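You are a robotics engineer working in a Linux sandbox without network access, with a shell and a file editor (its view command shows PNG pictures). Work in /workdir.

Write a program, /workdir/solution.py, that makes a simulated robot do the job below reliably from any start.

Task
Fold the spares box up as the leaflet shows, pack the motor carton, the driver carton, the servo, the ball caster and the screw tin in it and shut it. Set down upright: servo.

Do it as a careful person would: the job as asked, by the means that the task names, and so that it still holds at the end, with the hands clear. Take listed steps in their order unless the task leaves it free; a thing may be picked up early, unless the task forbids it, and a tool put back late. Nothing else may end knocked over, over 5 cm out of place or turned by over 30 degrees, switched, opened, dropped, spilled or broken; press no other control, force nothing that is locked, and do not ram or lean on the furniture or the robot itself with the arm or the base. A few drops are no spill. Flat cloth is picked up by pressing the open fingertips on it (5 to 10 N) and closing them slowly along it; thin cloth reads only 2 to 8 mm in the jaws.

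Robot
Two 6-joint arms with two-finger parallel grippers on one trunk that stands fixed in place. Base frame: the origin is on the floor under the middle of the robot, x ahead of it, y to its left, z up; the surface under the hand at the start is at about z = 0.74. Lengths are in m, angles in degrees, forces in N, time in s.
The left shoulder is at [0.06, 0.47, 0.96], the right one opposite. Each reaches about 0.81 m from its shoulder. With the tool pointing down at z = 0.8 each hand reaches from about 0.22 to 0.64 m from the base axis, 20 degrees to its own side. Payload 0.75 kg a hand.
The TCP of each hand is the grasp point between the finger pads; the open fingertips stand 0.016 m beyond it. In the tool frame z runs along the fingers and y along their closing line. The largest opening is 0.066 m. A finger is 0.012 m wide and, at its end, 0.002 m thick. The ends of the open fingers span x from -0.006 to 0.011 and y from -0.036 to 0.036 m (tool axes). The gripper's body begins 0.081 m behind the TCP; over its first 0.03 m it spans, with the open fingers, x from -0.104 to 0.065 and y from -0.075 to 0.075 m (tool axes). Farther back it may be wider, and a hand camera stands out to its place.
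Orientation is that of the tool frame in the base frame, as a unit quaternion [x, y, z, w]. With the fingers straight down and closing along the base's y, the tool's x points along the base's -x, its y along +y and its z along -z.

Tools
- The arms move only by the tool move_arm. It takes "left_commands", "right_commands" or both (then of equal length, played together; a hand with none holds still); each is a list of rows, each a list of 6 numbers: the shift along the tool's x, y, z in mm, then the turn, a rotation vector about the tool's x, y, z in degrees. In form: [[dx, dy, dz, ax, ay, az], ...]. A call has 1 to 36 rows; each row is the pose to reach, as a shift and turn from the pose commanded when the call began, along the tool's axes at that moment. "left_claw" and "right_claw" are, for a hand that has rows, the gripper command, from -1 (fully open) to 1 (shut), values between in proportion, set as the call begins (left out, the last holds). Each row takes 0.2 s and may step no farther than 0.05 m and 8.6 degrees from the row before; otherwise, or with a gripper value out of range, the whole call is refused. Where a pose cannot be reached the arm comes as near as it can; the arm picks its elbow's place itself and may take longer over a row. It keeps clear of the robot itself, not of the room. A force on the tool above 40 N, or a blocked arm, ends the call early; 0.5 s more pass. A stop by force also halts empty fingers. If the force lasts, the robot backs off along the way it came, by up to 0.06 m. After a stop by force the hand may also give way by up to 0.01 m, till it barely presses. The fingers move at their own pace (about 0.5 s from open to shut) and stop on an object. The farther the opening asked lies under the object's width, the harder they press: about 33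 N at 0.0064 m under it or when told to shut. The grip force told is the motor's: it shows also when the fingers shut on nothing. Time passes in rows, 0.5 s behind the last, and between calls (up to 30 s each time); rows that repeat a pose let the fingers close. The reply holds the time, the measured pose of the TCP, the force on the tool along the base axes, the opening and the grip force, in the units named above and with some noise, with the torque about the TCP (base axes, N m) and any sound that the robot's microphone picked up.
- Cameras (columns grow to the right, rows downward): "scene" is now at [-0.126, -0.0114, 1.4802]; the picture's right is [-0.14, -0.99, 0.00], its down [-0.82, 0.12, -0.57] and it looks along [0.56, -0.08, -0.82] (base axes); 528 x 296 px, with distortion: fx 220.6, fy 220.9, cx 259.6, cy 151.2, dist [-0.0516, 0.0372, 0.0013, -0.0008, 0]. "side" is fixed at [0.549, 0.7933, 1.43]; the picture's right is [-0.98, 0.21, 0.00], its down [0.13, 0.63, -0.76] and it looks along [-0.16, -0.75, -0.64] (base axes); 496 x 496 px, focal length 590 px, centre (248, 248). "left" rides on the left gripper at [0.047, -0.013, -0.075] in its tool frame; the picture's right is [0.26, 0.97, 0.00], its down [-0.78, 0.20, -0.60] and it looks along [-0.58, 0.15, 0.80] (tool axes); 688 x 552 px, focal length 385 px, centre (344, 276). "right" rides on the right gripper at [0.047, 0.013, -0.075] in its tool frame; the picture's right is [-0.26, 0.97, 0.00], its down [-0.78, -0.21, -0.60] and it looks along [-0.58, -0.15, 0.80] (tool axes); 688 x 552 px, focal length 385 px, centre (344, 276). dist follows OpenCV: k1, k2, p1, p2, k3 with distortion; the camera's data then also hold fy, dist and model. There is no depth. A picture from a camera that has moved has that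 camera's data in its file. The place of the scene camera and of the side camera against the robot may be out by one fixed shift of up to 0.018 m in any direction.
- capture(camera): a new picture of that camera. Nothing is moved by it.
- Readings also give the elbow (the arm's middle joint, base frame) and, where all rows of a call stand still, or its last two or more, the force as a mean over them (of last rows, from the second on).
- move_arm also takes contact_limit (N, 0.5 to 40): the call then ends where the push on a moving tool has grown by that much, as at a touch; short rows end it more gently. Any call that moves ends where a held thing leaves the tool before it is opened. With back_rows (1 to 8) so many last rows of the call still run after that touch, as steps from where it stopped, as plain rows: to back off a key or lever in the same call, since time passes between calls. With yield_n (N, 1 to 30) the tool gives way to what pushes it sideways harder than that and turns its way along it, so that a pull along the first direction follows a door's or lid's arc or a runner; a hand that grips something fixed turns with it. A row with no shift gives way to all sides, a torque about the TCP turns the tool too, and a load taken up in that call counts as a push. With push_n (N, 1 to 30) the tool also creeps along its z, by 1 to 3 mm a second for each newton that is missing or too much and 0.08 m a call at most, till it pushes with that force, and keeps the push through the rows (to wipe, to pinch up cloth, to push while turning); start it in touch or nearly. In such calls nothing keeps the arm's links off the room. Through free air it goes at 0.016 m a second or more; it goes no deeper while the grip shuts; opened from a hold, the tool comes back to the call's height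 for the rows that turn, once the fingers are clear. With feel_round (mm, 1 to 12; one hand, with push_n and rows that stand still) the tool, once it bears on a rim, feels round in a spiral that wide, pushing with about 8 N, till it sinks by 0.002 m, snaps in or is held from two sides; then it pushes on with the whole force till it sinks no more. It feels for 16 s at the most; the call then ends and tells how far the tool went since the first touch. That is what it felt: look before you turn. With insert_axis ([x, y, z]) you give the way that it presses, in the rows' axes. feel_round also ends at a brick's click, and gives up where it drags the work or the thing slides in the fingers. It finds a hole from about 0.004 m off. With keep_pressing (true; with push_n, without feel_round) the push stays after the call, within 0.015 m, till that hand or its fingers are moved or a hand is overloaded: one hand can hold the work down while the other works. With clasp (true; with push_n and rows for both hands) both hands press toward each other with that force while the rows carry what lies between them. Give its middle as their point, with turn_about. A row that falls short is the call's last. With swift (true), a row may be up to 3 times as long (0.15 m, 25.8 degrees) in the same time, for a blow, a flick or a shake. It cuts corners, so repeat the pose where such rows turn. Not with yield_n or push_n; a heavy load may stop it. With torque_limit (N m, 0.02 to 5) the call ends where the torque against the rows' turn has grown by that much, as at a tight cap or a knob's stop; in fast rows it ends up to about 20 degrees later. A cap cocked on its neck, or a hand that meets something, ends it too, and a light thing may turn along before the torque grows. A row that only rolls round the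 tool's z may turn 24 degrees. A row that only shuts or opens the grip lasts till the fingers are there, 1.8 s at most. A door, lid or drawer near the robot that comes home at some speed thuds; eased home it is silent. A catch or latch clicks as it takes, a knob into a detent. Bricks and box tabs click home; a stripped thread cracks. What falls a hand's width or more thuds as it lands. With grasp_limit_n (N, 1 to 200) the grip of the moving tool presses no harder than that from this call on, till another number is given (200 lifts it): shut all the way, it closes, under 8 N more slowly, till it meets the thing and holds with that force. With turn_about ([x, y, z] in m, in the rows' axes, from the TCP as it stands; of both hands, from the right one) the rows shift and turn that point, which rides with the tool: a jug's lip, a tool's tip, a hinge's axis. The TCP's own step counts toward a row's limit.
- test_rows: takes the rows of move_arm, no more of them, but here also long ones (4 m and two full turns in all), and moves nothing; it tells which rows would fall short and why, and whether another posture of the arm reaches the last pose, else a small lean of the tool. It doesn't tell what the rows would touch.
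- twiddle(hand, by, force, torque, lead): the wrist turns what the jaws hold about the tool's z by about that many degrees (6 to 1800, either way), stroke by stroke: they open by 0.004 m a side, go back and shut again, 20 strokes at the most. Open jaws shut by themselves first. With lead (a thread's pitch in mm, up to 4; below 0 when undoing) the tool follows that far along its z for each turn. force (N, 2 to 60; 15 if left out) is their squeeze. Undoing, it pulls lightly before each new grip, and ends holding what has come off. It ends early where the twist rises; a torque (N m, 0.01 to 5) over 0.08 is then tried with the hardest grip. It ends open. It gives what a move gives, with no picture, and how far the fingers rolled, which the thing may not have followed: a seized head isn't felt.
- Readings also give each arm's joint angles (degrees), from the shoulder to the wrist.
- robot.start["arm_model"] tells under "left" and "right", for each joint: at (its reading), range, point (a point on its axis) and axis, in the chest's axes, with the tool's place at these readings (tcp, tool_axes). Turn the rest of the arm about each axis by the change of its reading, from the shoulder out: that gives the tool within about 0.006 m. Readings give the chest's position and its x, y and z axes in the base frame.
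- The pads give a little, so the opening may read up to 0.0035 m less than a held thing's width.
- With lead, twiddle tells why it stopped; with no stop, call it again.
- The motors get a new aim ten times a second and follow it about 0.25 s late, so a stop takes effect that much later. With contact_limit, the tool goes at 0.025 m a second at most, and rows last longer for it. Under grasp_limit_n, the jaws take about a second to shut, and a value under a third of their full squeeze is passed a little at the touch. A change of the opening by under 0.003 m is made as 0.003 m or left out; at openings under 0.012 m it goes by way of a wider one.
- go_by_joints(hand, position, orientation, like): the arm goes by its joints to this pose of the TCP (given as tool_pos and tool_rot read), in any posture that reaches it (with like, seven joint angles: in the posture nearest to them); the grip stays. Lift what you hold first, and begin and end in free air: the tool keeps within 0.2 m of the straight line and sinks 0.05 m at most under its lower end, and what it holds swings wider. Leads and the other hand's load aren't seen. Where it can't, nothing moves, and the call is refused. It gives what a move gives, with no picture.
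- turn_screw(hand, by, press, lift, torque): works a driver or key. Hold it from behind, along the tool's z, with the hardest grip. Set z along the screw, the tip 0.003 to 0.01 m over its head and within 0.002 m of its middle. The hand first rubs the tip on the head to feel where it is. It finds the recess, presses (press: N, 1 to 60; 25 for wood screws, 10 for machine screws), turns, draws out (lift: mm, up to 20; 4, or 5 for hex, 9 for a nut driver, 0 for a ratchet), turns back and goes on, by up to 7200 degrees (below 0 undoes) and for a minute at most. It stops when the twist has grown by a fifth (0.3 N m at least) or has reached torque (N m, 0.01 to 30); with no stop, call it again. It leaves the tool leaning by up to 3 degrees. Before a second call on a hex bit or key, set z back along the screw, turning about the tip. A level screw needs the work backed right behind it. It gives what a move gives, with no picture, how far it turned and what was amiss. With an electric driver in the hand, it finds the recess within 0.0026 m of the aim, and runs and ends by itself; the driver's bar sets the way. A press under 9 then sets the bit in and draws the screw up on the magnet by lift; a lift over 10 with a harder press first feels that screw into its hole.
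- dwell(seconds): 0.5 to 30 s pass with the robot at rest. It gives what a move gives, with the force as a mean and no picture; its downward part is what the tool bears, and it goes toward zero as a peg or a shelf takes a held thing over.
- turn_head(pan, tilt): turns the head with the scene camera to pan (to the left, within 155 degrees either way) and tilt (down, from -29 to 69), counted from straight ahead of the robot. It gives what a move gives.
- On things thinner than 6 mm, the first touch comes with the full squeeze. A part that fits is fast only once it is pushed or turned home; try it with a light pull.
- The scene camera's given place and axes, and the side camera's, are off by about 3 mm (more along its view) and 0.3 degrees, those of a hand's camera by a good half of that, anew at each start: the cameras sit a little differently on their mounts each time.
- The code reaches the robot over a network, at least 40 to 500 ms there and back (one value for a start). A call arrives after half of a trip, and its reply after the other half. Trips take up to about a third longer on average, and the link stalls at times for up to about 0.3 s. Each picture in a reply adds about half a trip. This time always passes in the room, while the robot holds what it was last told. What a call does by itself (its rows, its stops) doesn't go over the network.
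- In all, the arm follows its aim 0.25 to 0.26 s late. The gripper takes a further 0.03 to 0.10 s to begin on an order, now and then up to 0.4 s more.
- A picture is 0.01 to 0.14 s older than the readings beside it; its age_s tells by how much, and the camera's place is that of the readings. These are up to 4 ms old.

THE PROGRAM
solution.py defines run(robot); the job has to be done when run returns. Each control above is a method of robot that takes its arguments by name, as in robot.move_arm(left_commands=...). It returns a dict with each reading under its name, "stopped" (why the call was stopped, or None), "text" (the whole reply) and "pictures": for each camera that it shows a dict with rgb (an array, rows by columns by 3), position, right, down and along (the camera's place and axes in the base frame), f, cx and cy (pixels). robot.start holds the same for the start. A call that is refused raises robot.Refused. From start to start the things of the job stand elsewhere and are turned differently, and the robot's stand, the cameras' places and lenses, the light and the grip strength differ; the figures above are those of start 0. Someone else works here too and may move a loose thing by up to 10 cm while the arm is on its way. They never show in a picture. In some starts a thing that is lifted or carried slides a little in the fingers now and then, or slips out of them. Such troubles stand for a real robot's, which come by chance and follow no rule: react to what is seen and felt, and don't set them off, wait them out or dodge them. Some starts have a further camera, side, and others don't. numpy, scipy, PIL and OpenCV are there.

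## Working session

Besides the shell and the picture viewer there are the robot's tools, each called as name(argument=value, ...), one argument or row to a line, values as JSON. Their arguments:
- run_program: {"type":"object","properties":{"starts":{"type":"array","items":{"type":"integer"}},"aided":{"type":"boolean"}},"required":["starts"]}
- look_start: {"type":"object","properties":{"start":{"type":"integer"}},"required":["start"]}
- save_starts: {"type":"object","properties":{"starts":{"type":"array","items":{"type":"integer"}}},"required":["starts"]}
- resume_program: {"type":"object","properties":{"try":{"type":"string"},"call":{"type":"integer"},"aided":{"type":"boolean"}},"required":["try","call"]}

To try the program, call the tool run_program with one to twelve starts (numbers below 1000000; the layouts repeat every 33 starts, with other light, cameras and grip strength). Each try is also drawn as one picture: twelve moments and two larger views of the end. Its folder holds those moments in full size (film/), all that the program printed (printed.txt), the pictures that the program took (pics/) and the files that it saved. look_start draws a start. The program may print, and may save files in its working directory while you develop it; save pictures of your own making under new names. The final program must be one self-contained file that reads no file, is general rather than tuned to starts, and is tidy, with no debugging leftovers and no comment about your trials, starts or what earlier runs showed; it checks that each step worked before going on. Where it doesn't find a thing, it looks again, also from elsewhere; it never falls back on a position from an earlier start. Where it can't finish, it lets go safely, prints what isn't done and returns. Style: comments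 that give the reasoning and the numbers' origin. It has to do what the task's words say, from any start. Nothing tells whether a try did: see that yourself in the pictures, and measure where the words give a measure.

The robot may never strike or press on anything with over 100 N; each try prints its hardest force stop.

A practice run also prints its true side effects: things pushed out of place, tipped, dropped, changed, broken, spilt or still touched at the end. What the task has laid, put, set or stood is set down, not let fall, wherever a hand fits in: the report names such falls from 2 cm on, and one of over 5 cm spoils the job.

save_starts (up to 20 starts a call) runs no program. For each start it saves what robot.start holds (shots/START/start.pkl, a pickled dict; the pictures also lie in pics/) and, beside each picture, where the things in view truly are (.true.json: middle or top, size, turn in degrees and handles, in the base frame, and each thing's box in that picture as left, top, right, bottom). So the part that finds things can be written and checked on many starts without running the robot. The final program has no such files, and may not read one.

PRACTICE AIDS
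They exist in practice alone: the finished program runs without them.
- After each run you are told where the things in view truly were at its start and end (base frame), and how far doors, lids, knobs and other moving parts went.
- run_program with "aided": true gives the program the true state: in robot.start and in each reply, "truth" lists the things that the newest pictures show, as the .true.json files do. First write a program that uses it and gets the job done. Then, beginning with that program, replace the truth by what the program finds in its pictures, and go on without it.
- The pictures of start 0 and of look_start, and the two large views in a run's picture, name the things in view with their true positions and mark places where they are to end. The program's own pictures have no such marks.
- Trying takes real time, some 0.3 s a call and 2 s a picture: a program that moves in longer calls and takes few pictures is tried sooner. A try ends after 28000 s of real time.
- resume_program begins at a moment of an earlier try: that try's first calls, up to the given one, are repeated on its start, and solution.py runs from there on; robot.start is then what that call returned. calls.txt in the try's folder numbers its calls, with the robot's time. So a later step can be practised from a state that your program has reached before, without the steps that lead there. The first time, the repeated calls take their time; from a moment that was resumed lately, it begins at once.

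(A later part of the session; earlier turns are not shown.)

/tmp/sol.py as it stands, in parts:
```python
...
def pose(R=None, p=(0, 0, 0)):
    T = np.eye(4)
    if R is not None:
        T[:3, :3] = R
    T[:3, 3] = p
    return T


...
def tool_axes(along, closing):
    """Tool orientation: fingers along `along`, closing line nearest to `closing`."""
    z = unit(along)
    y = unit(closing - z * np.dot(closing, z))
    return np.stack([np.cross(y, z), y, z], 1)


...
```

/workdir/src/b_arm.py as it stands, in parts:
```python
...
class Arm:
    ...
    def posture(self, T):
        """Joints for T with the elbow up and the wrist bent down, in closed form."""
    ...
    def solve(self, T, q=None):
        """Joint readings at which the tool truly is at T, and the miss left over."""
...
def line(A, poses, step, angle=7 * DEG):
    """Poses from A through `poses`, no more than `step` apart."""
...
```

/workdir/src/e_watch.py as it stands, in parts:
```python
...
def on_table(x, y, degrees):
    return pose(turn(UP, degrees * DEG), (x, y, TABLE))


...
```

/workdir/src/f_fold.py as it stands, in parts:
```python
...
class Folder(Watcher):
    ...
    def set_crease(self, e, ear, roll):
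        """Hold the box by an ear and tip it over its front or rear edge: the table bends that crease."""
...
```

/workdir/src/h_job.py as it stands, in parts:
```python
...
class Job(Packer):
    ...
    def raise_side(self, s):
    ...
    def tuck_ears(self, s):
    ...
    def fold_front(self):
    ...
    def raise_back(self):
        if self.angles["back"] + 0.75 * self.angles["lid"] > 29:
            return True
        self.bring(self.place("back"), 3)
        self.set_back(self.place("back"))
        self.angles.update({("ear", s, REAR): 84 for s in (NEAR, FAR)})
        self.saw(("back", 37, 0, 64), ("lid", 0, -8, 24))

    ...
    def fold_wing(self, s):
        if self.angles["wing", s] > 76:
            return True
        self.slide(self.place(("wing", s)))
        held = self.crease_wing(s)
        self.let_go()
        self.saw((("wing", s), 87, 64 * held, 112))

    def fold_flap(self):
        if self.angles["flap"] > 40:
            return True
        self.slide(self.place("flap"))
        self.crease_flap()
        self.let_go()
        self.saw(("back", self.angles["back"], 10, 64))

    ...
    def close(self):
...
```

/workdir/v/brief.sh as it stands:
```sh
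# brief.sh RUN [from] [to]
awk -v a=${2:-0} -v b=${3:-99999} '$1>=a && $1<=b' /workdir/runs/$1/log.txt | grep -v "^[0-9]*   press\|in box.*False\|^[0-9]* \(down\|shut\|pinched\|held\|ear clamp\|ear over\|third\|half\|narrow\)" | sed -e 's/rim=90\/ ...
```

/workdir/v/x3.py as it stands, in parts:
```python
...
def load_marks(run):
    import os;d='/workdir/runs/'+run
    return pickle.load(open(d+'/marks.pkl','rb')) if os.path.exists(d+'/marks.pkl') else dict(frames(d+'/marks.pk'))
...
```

```bash
cd /workdir; cp /tmp/e_watch.bak src/e_watch.py; cat v/dry.py | head -60; cat v/t_dry.py | head -40; sh v/brief.sh 063_start164 | head -60
```

```text
import sys; sys.path.insert(0,'/workdir/v')
from chk import *
st=pickle.load(open('/workdir/shots/15/start.pkl','rb'))
class R0:
    start=st
    def dwell(s,**k): pass
class D(Job):
    def __init__(s):
        s.arms={h:Arm(st,h) for h in HANDS};s.angles={n:0 for n in CREASES};s.robot=R0();s.cl={};s.miss=0;s.leaf=0.545
        s.ground=np.maximum(np.clip(1.9*(GRID[...,0]-0.54),0,0.3)*(GRID[...,1]>-0.05),PLATFORM);s.box=on_table(.39,.17,0)
        for h in HANDS: s.jump(h,pose(tool_axes([0.1,0,-1],V),[0.33,0.5*s.arms[h].side,1.02]))
    def take(s,r): pass
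    def note(s,*a): pass
    def cap(s,*a): pass
    def has_moved(s): return False
    def view(s,n): raise StopIteration
    def look(s,*a,**k):
        try: Job.look(s,*a,**k)
        except StopIteration: pass
    def chk(s,hs):
        merge(s.cl,clearances(s.arms,{h:s.arms[h].q for h in HANDS},{h:s.arms[h].width for h in HANDS},s.box,s.angles,hs,s.leaf))
    def follow(s,paths,step=0.03,claws=None,onward=False,**k):
        for h,P in paths.items():
            a=s.arms[h]
            if claws and h in claws: a.width=claws[h]
            L=line(a.now,P,0.03,10*DEG)
            for i,T in enumerate(L):
                q0=a.q;a.q,m=a.solve(T,a.q);s.miss=max(s.miss,m)
                merge(s.cl,{h[0]+':jumpdeg':45-abs(a.q-q0).max()/DEG})
                if i%2==0 or i==len(L)-1: s.chk([h])
            a.goal=P[-1]
        return True
    def press(s,h,poses,push=(0,0,0),most=0,claws=None,**k): s.follow({h:poses},claws=claws);return push
    def settle(s,h,T,**k): s.follow({h:[T]})
    def jump(s,h,T):
        a=s.arms[h];q0=a.q;q1,m=a.solve(T,a.posture(T));s.miss=max(s.miss,m);a.goal=T
        for q in np.linspace(q0,q1,6)[1:]:
            a.q=q;c=clearances(s.arms,{g:s.arms[g].q for g in HANDS},{g:s.arms[g].width for g in HANDS},s.box,s.angles,[h],s.leaf)
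            merge(s.cl,{'J'+k:v for k,v in c.items() if 'deg' not in k})
    def grip(s,h,w,**k): s.arms[h].width=max(w,0.003) if w!=0.013 else 0.038
    def done(s,tag,skip=(),lim=15):
        t=brief({k:v for k,v in s.cl.items() if not any(k.endswith('-'+x) for x in tuple(skip)) and not k.endswith('fing-floor') and (k[0]=='J' or 'fing' not in k)},lim)
        print(' ',tag,'MISS %.0f'%(s.miss*1000) if s.miss>0.001 else '',t);s.cl={};s.miss=0
d=D()
def place(x,y,a): d.box=on_table(x,y,a)
def test(tag,ws={},**P):
    qs={};ms=''
    for h,T in P.items():
        a=d.arms[h];qs[h],m=a.solve(T,a.posture(T))
        if m>0.001: ms+=' MISS %s %.0f'%(h,m*1000)
    c=clearances(d.arms,qs,{h:ws.get(h,0) for h in P},d.box,d.angles,list(P))
    print(tag,ms,' '.join(h[0]+str(np.degrees(q).round().astype(int).tolist()) for h,q in qs.items()),'hands=%.0f'%c.get('hands',999),brief(c))
from dry import *
s=FAR
for P in ((.378,.15,3),(.386,.13,0),(.386,.17,0),(.37,.17,6)):
    print(P);place(*P);d.angles=dict(FLAT);d.angles['side',NEAR]=80;d.look();d.cl={}
    d.pinch((115.5*s,73.5),V,52.7,-s*V);d.saw((('ear',s,REAR),20,0,1),far=s==FAR);d.done('pinch')
    for k in (24,42): d.tip_side(s);d.saw((('side',s),k,0,1),far=s==FAR);d.done('tip',('floor','back','lid'))
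    d.crease_side(s);d.saw((('side',s),80,0,1),far=s==FAR);d.done('crease')
d.angles['ear',NEAR,REAR]=18;A=dict(d.angles)
for P in ((.36,.17,0),(.36,.17,8),(.36,.17,-8),(.345,.17,0),(.345,.17,8),(.36,.19,5)):
    print(P);place(*P);d.angles=dict(A);d.look();d.cl={}
    d.tuck_ears(FAR);d.done('far ears',lim=20)
A=dict(d.angles)
for P in ((.385,.17,0),(.385,.17,8),(.385,.17,-8),(.385,.19,0)):
    print(P);place(*P);d.angles=dict(A);d.look();d.cl={}
    d.tuck_ears(NEAR);d.done('near ears',lim=20)
    d.set_crease(FRONT,('ear',NEAR,REAR),55);d.angles['front']=19;d.look();d.done('set',lim=20)
    d.hold_side(FRONT_PLACE);d.done('hold',lim=20)
print(np.degrees(d.arms['left'].limits).T)
95 calib s0.6 l2.5 l4.8 l2.1 l2.2 l1.3 l1.7 l1.6 l2.1 l3.0 l2.5 l1.7 r3.6 r2.0 r1.7 r3.1 r1.6 r3.1 r3.9 r2.9 r1.7 r2.2 r3.2 err(-3.9 -3.5 0.4) t132
97 MARK calibrated t135
98 find screw tin 0.69 (0.447 0.084 -22) 
101 inspect screw tin 0.85 (0.447 0.084 -22) 
101 find motor carton 0.77 (0.447 0.084 -22) 
104 inspect motor carton 0.78 (0.447 0.084 -22) 
104 find driver carton 0.78 (0.447 0.084 -22) 
107 inspect driver carton 0.83 (0.447 0.084 -22) 
107 find servo 0.61 (0.447 0.084 -22) 
110 inspect servo 0.83 (0.447 0.084 -22) 
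110 find ball caster 0.81 (0.447 0.084 -22) 
113 inspect ball caster 0.92 (0.447 0.084 -22) 
118 inspect driver carton 0.82 (0.447 0.084 -22) 
122 before driver carton 0.78 1.0 (0.447 0.084 -22) 
124 got (0.447 0.084 -22) tip[208, -93, 7] F[8, 5, -1] w40.9 
125 over (0.447 0.084 -22) tip[194, -190, 50] F[17, 9, -5] w40.9 
127 put (0.447 0.084 -22) tip[193, -190, 9] F[1, 0, -2] w40.9 
135 inspect servo 0.83 (0.447 0.084 -22) 
139 before servo 0.89 1.0 (0.447 0.084 -22) 
141 got (0.447 0.084 -22) tip[-10, -222, 7] F[-1, -1, 0] w19.2 
142 over (0.447 0.084 -22) tip[-23, -267, 48] F[9, 12, -6] w19.2 
144 put (0.447 0.084 -22) tip[-23, -266, 7] F[-1, 0, -2] w19.2 
161 look err(0.1 -0.1 -0.9)  (0.429 0.159 -13)
173 look err(0.9 -0.2 -0.1)  (0.433 0.155 -7)
185 look err(0.4 -0.5 -0.5)  (0.433 0.155 -4)
197 # stopped in row 2 (left hand): the held thing left the tool; the commanded pose is now the measured one
204 look err(0.3 -0.2 -0.3) nBE=21/20 (0.434 0.157 -4)
211 ear grip (0.438 0.159 -4) tip[-116, 97, 4] F[-3, 1, 0] w38.1 nBE=20
213 tipped (0.440 0.158 -4) tip[-101, 96, 22] F[-14, 5, 8] w38.1 nS=54
220 look err(0.5 0.0 -0.1) nS=28/27 nBE=20/20 (0.438 0.157 -4)
228 ear grip (0.454 0.171 2) tip[-108, 96, 5] F[-2, 1, 0] w32.9 nS=29 nBE=15
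230 tipped (0.460 0.179 8) tip[-96, 96, 18] F[-8, 5, 10] w31.8 nS=86 nBE=20
231 # stopped in row 7 (left hand): the held thing left the tool; the commanded pose is now the measured one
238 look err(-0.4 -0.9 -0.6) nS=53/51 nBE=16/17 (0.452 0.177 10)
244 clamped (0.456 0.178 10) tip[-92, 1, 3] F[4, -2, 13] w1.8 nS=90 nBE=17 fBE=1
247 over (0.437 0.160 0) tip[-88, 0, 4] F[-12, 8, 13] w2.4 nS=128 front=1 nBE=1
255 look err(1.6 0.2 -0.5) nS=78/78 nBE=15/8 (0.429 0.158 -0)
255 MARK 0 raise the near side wall t392
271 look err(1.6 0.0 -0.2) nBE=15/9 (0.396 0.169 4)
282 # stopped in row 2 (left hand): the held thing left the tool; the commanded pose is now the measured one
289 look err(1.0 -0.8 -0.3) nBE=15/9 fBE=19/20 (0.396 0.168 4)
297 ear grip (0.401 0.170 4) tip[116, 97, 5] F[-2, 0, 0] w38.1 fBE=20
299 tipped (0.398 0.169 5) tip[102, 98, 19] F[5, -2, 6] w38.1 fBE=11 fS=52
307 look err(1.3 -0.1 0.2) nBE=15/9 fS=26/24 fBE=14/16 (0.386 0.169 5)
313 ear grip (0.390 0.172 4) tip[110, 98, 5] F[-2, 1, 0] w35.7 fBE=15 fS=24
315 tipped (0.389 0.173 4) tip[101, 99, 18] F[4, -1, 8] w35.3 back=-1 fBE=11 fS=77
322 look err(1.9 -0.3 0.1) nBE=15/9 fS=42/38 fBE=14/16 (0.377 0.174 2)
328 clamped (0.388 0.174 2) tip[97, -1, 3] F[-1, 0, 14] w1.8 back=0 fBE=16 fS=88
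333 over (0.408 0.170 5) tip[99, 0, 4] F[3, -1, 14] w2.4 fBE=1 fS=129 fFE=-1
342 look err(0.8 -0.6 -0.3) nBE=15/9 fS=78/78 fBE=8/9 (0.405 0.169 4)
342 MARK 1 raise the far side wall t536
356 look err(-0.2 0.0 -0.4) nBE=15/9 (0.388 0.181 4)
370 UPSET the left arm cannot reach [0.493 0.085 0.835] (0.395 0.185 4) fBE=80 fS=78
375 things screw[-38,-370,10] ball [54,-377,11] motor[217,-376,15] drive[147,-354,9] servo[-84,-333,15]
376 look err(0.9 -0.1 0.1) nBE=15/9 fFE=0/-1 fBE=80/80 (0.387 0.180 3)
380 look err(0.1 0.3 -0.0) nBE=15/9 fFE=-0/-1 fBE=80/80 (0.386 0.180 3)
386 UPSET the left arm cannot reach [0.491 0.082 0.809] (0.392 0.183 3) 
391 things screw[-35,-369,10] ball [57,-376,11] motor[220,-374,15] drive[150,-352,9] servo[-80,-331,15]
392 look err(0.6 -0.3 -0.5) nBE=15/9 fFE=0/-1 fBE=80/80 (0.384 0.178 3)
396 look err(-0.3 0.3 -0.5) nBE=15/9 fFE=-0/-1 fBE=80/80 (0.383 0.178 3)
```

```bash
cd /workdir; cat > v/t_reach.py <<'E'
from x3 import *
import copy
class R0:
    def dwell(s,**k): pass
class D(Job):
    def take(s,r): pass
    def note(s,*a): pass
    def cap(s,*a): pass
    def check_box(s,*a): pass
    def look(s,*a,**k): pass
    def away(s,h): s.jump(h,pose(tool_axes([0.1,0,-1],V),[0.33,0.5*s.arms[h].side,1.02]))
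    def go(s,h,T,q):
        a=s.arms[h];a.q,m=a.solve(T,q);s.miss=max(s.miss,m);a.goal=T
        s.sh[h]=min(s.sh.get(h,99),min((a.limits[1,1]-a.q[1])/DEG,(a.q[2]-a.limits[2,0])/DEG))
    def follow(s,paths,claws=None,**k):
        for h,P in paths.items():
            for T in line(s.arms[h].now,P,0.05,15*DEG): s.go(h,T,s.arms[h].q)
        return True
    def press(s,h,poses,push=(0,0,0),**k): s.follow({h:poses});return push
    def settle(s,*a,**k): return True
    def travel(s,h,T): s.jump(h,T)
    def jump(s,h,T): s.go(h,T,s.arms[h].posture(T))
    def grip(s,h,w,**k): s.arms[h].width=0.038 if w==0.013 else max(w,0.008)
    def bring(s,place,slack=1): s.box=on_table(*place)
    def place(s,step): return s.P
def mk(run):
    M=load_marks(run);e=D.__new__(D);e.__dict__.update(M[min(M)]);e.robot=R0();e.firm=set();return e
def A(**k): return k
S78={('side',NEAR):78,('side',FAR):78};EARS={('ear',s,x):80 for s in (-1,1) for x in (-1,1)}
def sides(s):
    def f(e):
        for a,b in ((0,0),(0,20),(42,15)): e.angles.update({('side',s):a,('ear',s,REAR):b});e.raise_side(s)
    return f
def front(e): e.fold_front()
def set_front(e): e.set_crease(FRONT,('ear',NEAR,REAR),60)
def ears(s): return lambda e: e.tuck_ears(s)
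STEPS={('side',NEAR):({},sides(NEAR)),('side',FAR):({('side',NEAR):78},sides(FAR)),('ears',FAR):(S78,ears(FAR)),('ears',NEAR):(S78,ears(NEAR)),'setf':({**S78,**EARS},set_front),
 'front':({**S78,**EARS,'front':17},front),'back':({**EARS,**TRAY},lambda e:e.raise_back()),('wing',NEAR):({**EARS,**TRAY,'back':35},lambda e:e.fold_wing(NEAR)),
 ('wing',FAR):({**EARS,**TRAY,'back':35},lambda e:e.fold_wing(FAR)),'flap':({**EARS,**TRAY,'back':35},lambda e:e.fold_flap()),'pack':({**EARS,**TRAY,'back':35,'flap':62},lambda e:e.close())}
def test(e,step,P):
    e.angles={**FLAT,**STEPS[step][0]};e.P=P;e.box=on_table(*P);e.firm=set();e.clicks=0
    e.miss=0;e.sh={}
    for h in HANDS: e.away(h)
    STEPS[step][1](e);return '%s%s'%('MISS%.0f '%(1000*e.miss) if e.miss>0.001 else '',' '.join('%s%.0f'%(h[0],v) for h,v in e.sh.items()))
if __name__=='__main__':
    e=mk('063_start164');print(e.edge,np.degrees(e.arms['left'].limits).T.round())
    for step in STEPS:
        x,y,a,inset=PLACES[('ears',NEAR) if step=='setf' else step]
        print(step,'%.3f>%.3f'%(x,max(x,e.edge+inset)),' | '.join(test(e,step,(xx,y,a)) for xx in (x,x+0.008,max(x,e.edge+inset),max(x,e.edge+inset)+0.008)))
E
python v/t_reach.py
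```

```text
0.2940000000000002 [[-175. -104.    2. -175. -105. -175.]
 [ 175.   70.  178.  175.  126.  175.]]
('side', -1) 0.392>0.429 l16 r91 | l15 r91 | l11 r91 | l10 r91
('side', 1) 0.373>0.394 l11 r91 | l9 r91 | l7 r91 | l5 r91
('ears', 1) 0.352>0.389 l7 r29 | l5 r28 | MISS149 l0 r26 | MISS145 l0 r25
('ears', -1) 0.385>0.394 l34 r12 | l33 r11 | l33 r10 | l32 r9
setf 0.385>0.394 l16 r91 | l15 r91 | l15 r91 | l13 r91
front 0.390>0.399 l43 r9 | l42 r8 | l42 r8 | l42 r6
back 0.380>0.394 l9 r91 | l7 r91 | l6 r91 | l4 r91
('wing', -1) 0.380>0.394 l35 r19 | l34 r18 | l33 r17 | l32 r16
('wing', 1) 0.380>0.394 l28 r15 | l27 r14 | l26 r13 | l25 r11
flap 0.380>0.394 l31 r17 | l30 r16 | l29 r15 | l28 r14
pack 0.360>0.369 l26 r27 | l25 r26 | l25 r26 | l25 r25
```

```bash
cd /workdir; ls; ls v src; wc -l src/*.py
```

```text
pics
runs
shots
solution.py
src
start0
v
src:
a_head.py
b_arm.py
c_box.py
d_see.py
e_watch.py
f_fold.py
g_items.py
h_job.py

v:
__pycache__
a.png
avg.npy
avg.py
b.png
brief.sh
build.py
cal.pkl
cal.py
cal2.py
cal3.py
cal4.py
cal5.py
cal6.py
chk.py
col.py
crop.py
dev.py
dry.py
e.py
ed.py
err15.pkl
err_048_start20.pkl
err_048_start25.pkl
err_048_start30.pkl
exp.py
fing.py
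flat.py
g.py
h_job_old.txt
harness.py
kin.py
last.sh
lay.py
m.py
show.py
show_avg.py
side.py
stiff.py
t_bias.py
t_cal.py
t_cal2.py
t_cal3.py
t_conf.py
t_conf2.py
t_design.py
t_dry.py
t_edge.py
t_edge2.py
t_find.py
t_find2.py
t_find3.py
t_front.py
t_gr.py
t_ground.py
t_hand.py
t_in.py
t_items0.py
t_items1.py
t_items2.py
t_items3.py
t_leaf.py
t_lock.py
t_look.py
t_look2.py
t_mark.py
t_mount.py
t_p2.py
t_p3.py
t_plain.py
t_plan.py
t_plan2.py
t_pose.py
t_reach.py
t_slot.py
t_tip.py
t_track.py
t_views.py
tile.py
x2.py
x3.py
    86 src/a_head.py
   308 src/b_arm.py
    55 src/c_box.py
   209 src/d_see.py
   339 src/e_watch.py
   445 src/f_fold.py
   371 src/g_items.py
   287 src/h_job.py
  2100 total
```

```bash
cd /workdir; cat src/a_head.py src/b_arm.py src/c_box.py
```

```text
import re
from collections import namedtuple
from functools import partial
from itertools import islice, product, tee

import numpy as np
import cv2
from scipy.spatial.transform import Rotation as Rot

HANDS = ("left", "right")
TABLE = 0.74            # height of the table top, as the task gives it
UP = np.array([0.0, 0.0, 1.0])
DEG = np.pi / 180


class GiveUp(Exception):
    """A step could not be done, even after trying again."""


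class Upset(Exception):
    """Something unexpected has happened: let go, look again and start the step anew."""


# ---------------------------------------------------------------- geometry

def unit(v):
    v = np.asarray(v, float)
    return v / np.linalg.norm(v, axis=-1, keepdims=True)


def turn(axis, angle):
    """Rotation matrix about a unit axis (Rodrigues), angle in radians."""
    x, y, z = axis
    k = np.array([[0, -z, y], [z, 0, -x], [-y, x, 0]])
    return np.eye(3) + np.sin(angle) * k + (1 - np.cos(angle)) * (k @ k)


def rotvec(R):
    return cv2.Rodrigues(np.ascontiguousarray(R[:3, :3]))[0][:, 0]


def pose(R=None, p=(0, 0, 0)):
    T = np.eye(4)
    if R is not None:
        T[:3, :3] = R
    T[:3, 3] = p
    return T


def twist(x):
    """Pose from a shift and a rotation vector."""
    return pose(cv2.Rodrigues(np.array(x[3:6], float))[0], x[:3])


def inv(T):
    R = T[:3, :3].T
    return pose(R, -R @ T[:3, 3])


def apply(T, P):
    return np.asarray(P, float) @ T[:3, :3].T + T[:3, 3]


def shifted(T, d):
    return pose(T[:3, :3], T[:3, 3] + d)


def blend(A, B, s):
    R = A[:3, :3] @ cv2.Rodrigues(s * rotvec(A[:3, :3].T @ B[:3, :3]))[0]
    return pose(R, (1 - s) * A[:3, 3] + s * B[:3, 3])


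def apart(A, B):
    """Distance and angle between two poses."""
    return np.linalg.norm(A[:3, 3] - B[:3, 3]), np.linalg.norm(rotvec(A[:3, :3].T @ B[:3, :3]))


def wrap(a):
    return (a + np.pi) % (2 * np.pi) - np.pi


def tool_axes(along, closing):
    """Tool orientation: fingers along `along`, closing line nearest to `closing`."""
    z = unit(along)
    y = unit(closing - z * np.dot(closing, z))
    return np.stack([np.cross(y, z), y, z], 1)


# ---------------------------------------------------------------- the arms

JOINTS = [0, 1, 3, 4, 5, 6]     # the third joint of the readings is a dummy
TIP = np.array([0.005, 0.0, 0.016])    # end of the shut fingers in the tool frame
OPEN = 0.066
WRIST = 0.2             # from the TCP back to where the three wrist axes meet


class Arm:
    """Kinematics of one arm, the errors of its readings and the friction of its joints."""

    # Spread of the error terms before anything is seen: joint zeros (6), shift (3) and
    # tilt (2) of the base, sag of shoulder and elbow per N m (2), scale of the waist (1),
    # and the seat of the hand camera (6). They follow the task's "millimetres and degrees".
    SPREAD = np.r_[np.array([1.2, 1.5, 1.5, 3, 3, 3]) * DEG, [0.004] * 3, [0.5 * DEG] * 2,
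                   [0.06 * DEG] * 2, 0.006, [0.0016] * 3, [0.2 * DEG] * 3]

    STIFF = np.array([120.0, 265, 227, 25, 60, 20])     # N m per radian of each joint

    def __init__(self, start, hand):
        self.hand = hand
        self.side = 1 if hand == "left" else -1
        model, chest = start["arm_model"][hand], np.array(start["chest position"])
        self.q0 = np.radians(model["at"])[JOINTS]
        self.points = np.array(model["point"])[JOINTS] + chest
        self.axes = unit(np.array(model["axis"])[JOINTS])
        self.limits = np.radians(model["range"])[JOINTS]
        self.home = pose(Rot.from_matrix(np.array(model["tool_axes"]).T).as_matrix(),
                         model["tcp"] + chest)
        self.shoulder = self.points[1]
        self.mount = pose(Rot.from_euler("ZXZ", [-90 - 14.83 * self.side, 36.65, 180],
                                         degrees=True).as_matrix(),
                          (0.0474, -0.0126 * self.side, -0.0753))
        self.errors = np.zeros(len(self.SPREAD))
        self.q = self.q0.copy()
        self.command = self.home.copy()     # pose that the motors were last told
        self.goal = None                    # true pose last aimed at
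        self.width = start[hand + "_width"]
        self.force = np.zeros(3)
        # Command less reading while a joint turns up or down; refined from every free move.
        self.lag_up = np.radians([0.18, -0.12, 0.06, 0.35, 0.3, 0.15])
        self.lag_down = np.radians([-0.22, -2.45, -0.8, -0.25, -0.35, -0.3])

    def chain(self, q):
        """Nominal tool pose, and each joint's point and axis."""
        R, t = np.eye(3), np.zeros(3)
        points, axes = np.empty((6, 3)), np.empty((6, 3))
        for j in range(6):
            p = self.points[j]
            points[j], axes[j] = R @ p + t, R @ self.axes[j]
            r = turn(self.axes[j], q[j] - self.q0[j])
            t = t + R @ (p - r @ p)
            R = R @ r
        return pose(R, t) @ self.home, points, axes

    def weight(self, q):
        """Rough torque of the arm's own weight on shoulder and elbow (N m)."""
        _, points, _ = self.chain(q)
        radial = unit(points[4] - points[1] - UP * (points[4] - points[1])[2])
        r = (points - points[1]) @ radial
        elbow = 9.81 * (0.7 * (r[3] - r[2]) + 0.75 * (r[5] - r[2]))
        return np.array([elbow + 9.81 * 1.9 * r[2], elbow])

    def actual(self, q, errors=None):
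        """True tool pose at the joint readings q."""
        e = self.errors if errors is None else errors
        bent = q + e[:6]
        bent[0] += e[13] * (q[0] - 0.9)
        bent[1:3] += e[11:13] * (self.weight(q) - (7.0, 3.0))
        base = twist(np.r_[0, 0, 0, e[9:11], 0])
        base[:3, 3] = e[6:9] + self.shoulder - base[:3, :3] @ self.shoulder
        return base @ self.chain(bent)[0]

    def camera(self, q, errors=None):
        e = self.errors if errors is None else errors
        return self.actual(q, e) @ self.mount @ twist(e[14:20])

    def nominal_joints(self, T, q, rounds=40):
        """Damped Newton steps to the joints at which the nominal tool is at T."""
        q = q.copy()
        for _ in range(rounds):
            C, points, axes = self.chain(q)
            miss = np.r_[T[:3, 3] - C[:3, 3], 0.2 * rotvec(T[:3, :3] @ C[:3, :3].T)]
            if miss @ miss < 1e-9:
                break
            J = np.vstack([np.cross(axes, C[:3, 3] - points).T, 0.2 * axes.T])
            step = np.linalg.solve(J.T @ J + 2e-5 * np.eye(6), J.T @ miss)
            q = np.clip(q + step * min(1, 0.4 / max(abs(step).max(), 1e-9)), *self.limits.T)
        return q, np.linalg.norm(miss)

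    def posture(self, T):
        """Joints for T with the elbow up and the wrist bent down, in closed form."""
        centre = T[:3, 3] - WRIST * T[:3, 2]
        q = np.r_[self.q0[0], 0.3, 1.1, 0, 0, 0]
        for _ in range(12):
            _, points, axes = self.chain(q)
            J = np.cross(axes[:3], points[4] - points[:3]).T
            step = np.linalg.solve(J.T @ J + 1e-4 * np.eye(3), J.T @ (centre - points[4]))
            q[:3] = np.clip(q[:3] + np.clip(step, -0.5, 0.5), *self.limits[:3].T)
        C, _, axes = self.chain(q)
        F = np.stack([axes[3], axes[4], np.cross(axes[3], axes[4])], 1)
        q[3:] = Rot.from_matrix(F.T @ T[:3, :3] @ C[:3, :3].T @ F).as_euler("XYX")
        q[5] *= np.sign(axes[3] @ axes[5])
        return np.clip(q, *self.limits.T)

    def solve(self, T, q=None):
        """Joint readings at which the tool truly is at T, and the miss left over."""
        q = self.q if q is None else q
        for _ in range(6):
            aim = T @ inv(self.actual(q)) @ self.chain(q)[0]
            last, (q, miss) = q, self.nominal_joints(aim, q)
            if abs(q - last).max() < 0.004:
                break
        return q, miss

    def read(self, reply):
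        """The pose reading is finer than the joint readings, so it is used to refine them."""
        h = self.hand
        T = pose(Rot.from_quat(reply[h + "_tool_rot"]).as_matrix(), reply[h + "_tool_pos"])
        q = np.radians(reply[h + "_joint angles"])[JOINTS]
        C, points, axes = self.chain(q)
        w = np.array([1 / 1e-4] * 3 + [1 / 1e-3] * 3)
        J = np.vstack([np.cross(axes, C[:3, 3] - points).T, axes.T]) * w[:, None]
        miss = np.r_[T[:3, 3] - C[:3, 3], rotvec(T[:3, :3] @ C[:3, :3].T)] * w
        self.q = q + np.linalg.solve(J.T @ J + np.eye(6) / 1e-3 ** 2, J.T @ miss)
        self.width = reply[h + "_width"]
        self.force = np.array(reply.get(h + "_mean force", reply[h + "_contact_force"]), float)

    @property
    def now(self):
        return self.actual(self.q)

    def lags(self, q):
        """Middle and half width of the band of lags in which the joints stick.

        The shoulder sags with the weight on it, and half of its friction grows likewise.
        """
        load = np.ones(6)
        load[1] = self.weight(q)[0] / 7.0
        return (self.lag_up + self.lag_down) / 2 * load, (self.lag_up - self.lag_down) / 4 * (1 + load)

    def commands(self, poses, hold, relax, push=None, firm=True):
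        """Motor poses that lead the tool through the true poses in spite of friction.

        A joint starts to turn only when its command leads it by the lag, so the lag is
        added in the direction in which each joint has to go. With `relax` the command
        then returns to the middle of that band, where the joints do not creep.
        """
        q = at = self.q
        lead = np.zeros(6)
        moved = np.zeros(6)
        out = []
        for T in poses:
            q, miss = self.solve(T, q)
            if miss > 0.004:
                raise Upset(f"the {self.hand} arm cannot reach {T[:3, 3].round(3)}")
            step = q - at
            go = abs(step) > 0.04 * DEG
            moved = np.where(go, np.where(np.sign(step) == lead, moved, 0) + abs(step), moved)
            lead = np.where(go, np.sign(step), lead)
            at = np.where(go, q, at)
            sag, band = self.lags(q)
            bend = np.zeros(6)
            if push is not None:
                C, points, axes = self.chain(q)
                bend = np.cross(axes, apply(C, TIP) - points) @ push / self.STIFF
                if firm:
                    lead[1] = np.sign(bend[1])
            out.append(self.chain(q + bend + sag + lead * band)[0])
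        self.aim = (q, lead, moved)
        out += [out[-1]] * hold
        if relax:
            out.append(self.chain(q + sag)[0])
        return out

    def learn(self):
        """Refine the lags from where a move through free air has ended."""
        q, lead, moved = self.aim
        miss = np.clip(q - self.q, -0.6 * DEG, 0.6 * DEG)
        gain = np.where(moved > 1.0 * DEG, 0.25, 0.0)
        self.lag_up += gain * miss * (lead > 0)
        self.lag_down += gain * miss * (lead < 0)
        self.lag_down = np.minimum(self.lag_down, self.lag_up)


def line(A, poses, step, angle=7 * DEG):
    """Poses from A through `poses`, no more than `step` apart."""
    out = []
    for B in poses:
        d, a = apart(A, B)
        n = int(max(d / step, a / angle) - 1e-6) + 1
        out += [blend(A, B, (i + 1) / n) for i in range(n)]
        A = B
    return out


class Body:
    """Moves the two arms in terms of true poses."""

    def __init__(self, robot):
        self.robot = robot
        self.arms = {h: Arm(robot.start, h) for h in HANDS}
        self.load = None        # the loose thing that is being carried
        self.clicks = 0
        self.take(robot.start)

    def take(self, reply):
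        self.reply = reply
        self.clicks += sum(t.count("click") for t in reply["text"].splitlines() if t.startswith("heard"))
        for arm in self.arms.values():
            arm.read(reply)
        return reply

    def send(self, commands, claws=None, **extra):
        """Play motor poses; the shorter list waits at its end. False if a touch ended them."""
        todo = [{h: c[min(i, len(c) - 1)] for h, c in commands.items()}
                for i in range(max(map(len, commands.values())))]
        while todo:
            rows, last = [], {h: self.arms[h].command for h in commands}
            for nxt in todo:
                # A row may step 0.05 m and 8.6 degrees; longer steps are split.
                gaps = [apart(last[h], nxt[h]) for h in nxt]
                k = int(max(max(d / 0.048, a / (8.3 * DEG)) for d, a in gaps)) + 1
                rows += [{h: blend(last[h], nxt[h], (j + 1) / k) for h in nxt} for j in range(k)]
                last = nxt
            rows, todo, call = rows[:36], rows[36:], dict(extra)
            for h in commands:
                origin = inv(self.arms[h].command)
                steps = [origin @ row[h] for row in rows]
                call[h + "_commands"] = [np.r_[E[:3, 3] * 1000, rotvec(E) / DEG].tolist() for E in steps]
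                self.arms[h].command = rows[-1][h]
                if claws and h in claws:
                    call[h + "_claw"] = float(np.clip(1 - 2 * claws[h] / OPEN, -1, 1))
            reply = self.take(self.robot.move_arm(**call))
            why = reply["stopped"] or ("out of reach" in reply["text"] and "a pose is out of reach")
            if why:
                for arm in self.arms.values():
                    arm.command = arm.chain(arm.q)[0]
                row = re.search(r"stopped in row (\d+)", reply["text"])
                # Card that slides between the pads is reported as lost; the move goes on.
                if "held thing" in why and row and not self.load:
                    todo = rows[int(row[1]) - 1:] + todo
                elif "contact_limit" in extra and "held thing" not in why:
                    return False
                else:
                    raise Upset(why)
        return True

    def follow(self, paths, step=0.03, claws=None, hold=1, relax=True, free=False, push={}, onward=False, firm=True, **extra):
        """Lead each hand through its true poses. `free` says that nothing is touched."""
        commands = {}
        for h, poses in paths.items():
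            arm = self.arms[h]
            commands[h] = arm.commands(line(arm.goal if onward else arm.now, poses, step), hold, relax and h not in push, push.get(h), firm)
            arm.goal = poses[-1]
        done = self.send(commands, claws, **extra)
        if done and free:
            for h in paths:
                self.arms[h].learn()
        return done

    def press(self, hand, poses, push=(0, 0, 0), most=20, claws=None, **extra):
        """Go from pose to pose against a spring, finding the force it takes from the arm's give."""
        arm, push = self.arms[hand], np.array(push, float)
        for T in poses:
            if not self.follow({hand: [T]}, step=0.008, onward=True, push={hand: push}, hold=0, claws=claws, firm=False, **extra):
                break
            C, points, axes = arm.chain(arm.q)
            J = np.cross(axes, apply(C, TIP) - points)
            push = push + 0.6 * np.linalg.solve(J.T / arm.STIFF @ J, apply(T, TIP) - apply(arm.now, TIP))
            push *= min(1, most / max(np.linalg.norm(push), 1e-6))
            self.note("  press %s %s" % (push.round(), (1000 * (apply(arm.now, TIP) - apply(T, TIP))).round()), hand)
        return push

    def settle(self, hand, T, within=0.001, tries=3):
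        """Repeat the aim until the readings put the fingertips within reach of it."""
        arm = self.arms[hand]
        for _ in range(tries):
            if np.linalg.norm(apply(arm.now, TIP) - apply(T, TIP)) < within:
                return True
            self.follow({hand: [T]})
        return False

    def jump(self, hand, T):
        """Go by the joints through free air; this also fixes what the motors are told."""
        arm = self.arms[hand]
        self.swing(hand, arm.solve(T, arm.posture(T))[0])
        arm.goal = T

    def swing(self, hand, q, depth=3):
        arm = self.arms[hand]
        C = arm.chain(q + arm.lags(q)[0])[0]
        try:
            self.take(self.robot.go_by_joints(hand=hand, position=C[:3, 3].tolist(),
                                              orientation=Rot.from_matrix(C[:3, :3]).as_quat().tolist(),
                                              like=np.insert(np.degrees(q), 2, 0).tolist()))
        except self.robot.Refused as refusal:
            # A wide swing is refused; its halves stay nearer to their straight lines.
            if not depth:
                raise Upset(f"the {hand} arm finds no way") from refusal
            self.swing(hand, (arm.q + q) / 2, depth - 1)
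            return self.swing(hand, q, depth - 1)
        arm.command = C

    def grip(self, hand, width, rows=3, **extra):
        self.send({hand: [self.arms[hand].command] * rows}, {hand: width}, **extra)


# ---------------------------------------------------------------- the blank

# Box frame, in mm: origin under the middle of the floor, u across towards the side wall
# that is far from the robot, v towards the lid, z up. Sizes were measured on the blank.
CARD = 3.0
U, V, Z = np.eye(3)
NEAR, FAR, FRONT, REAR = -1, 1, -1, 1


def mirrored(half):
    return half + [(-u, v) for u, v in reversed(half)]


def blank():
    """Each panel's parent, a point of its crease, its way out from there and its outline."""
    panels = {
        "floor": (None, (0, 0), V, mirrored([(91.5, -76.5), (91.5, 76.5)])),
        "front": ("floor", (0, -76.5), -V, mirrored([(94.3, -121.5), (94.3, -76.5)])),
        "rim": ("front", (0, -121.5), -V, mirrored([(89.9, -128.5), (90, -121.5)])),
        "inner": ("rim", (0, -128.5), -V, mirrored([(33, -171.7), (35, -175), (67, -175), (69, -171.7),
                                                    (87.3, -171.7), (89.9, -128.5)])),
        "back": ("floor", (0, 76.5), V, mirrored([(92.5, 76.5), (92.5, 121.7)])),
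        "lid": ("back", (0, 121.7), V, mirrored([(88.2, 121.7), (88.2, 265)])),
        "flap": ("lid", (0, 265), V, mirrored([(82.7, 265), (70.7, 302)])),
    }
    for s in (NEAR, FAR):
        def flip(points):
            return [(s * u, v) for u, v in points[::s]]
        panels["side", s] = ("floor", (91.5 * s, 0), s * U,
                             flip([(91.5, -74.3), (137.5, -74.3), (137.5, 74.3), (91.5, 74.3)]))
        panels["ear", s, FRONT] = (("side", s), (115 * s, -73.5), -V, flip(
            [(95.7, -132.3), (125.5, -132.3), (136, -112.3), (136, -73.5), (95.7, -73.5)]))
        panels["ear", s, REAR] = (("side", s), (115 * s, 73.5), V, flip(
            [(95.2, 73.5), (135.7, 73.5), (135.7, 106), (125.7, 126.2), (95.2, 126.2)]))
        panels["wing", s] = ("lid", (87 * s, 200), s * U, flip(
            [(87, 128), (95, 129.8), (103, 135), (110, 143), (117, 154), (124.7, 167.5),
             (124.7, 243.8), (87, 258.5)]))
    return panels


PANELS = blank()
CREASES = list(PANELS)[1:]


def fold(angles):
    """Where each panel of the flat blank goes (4 x 4, mm) at these crease angles (degrees)."""
    frames = {"floor": np.eye(4)}
    for name in CREASES:
        parent, point, out, _ = PANELS[name]
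        R = turn(np.cross(out, Z), angles.get(name, 0) * DEG)
        p = np.r_[point, CARD / 2]
        frames[name] = frames[parent] @ pose(R, p - R @ p)
    return frames
```

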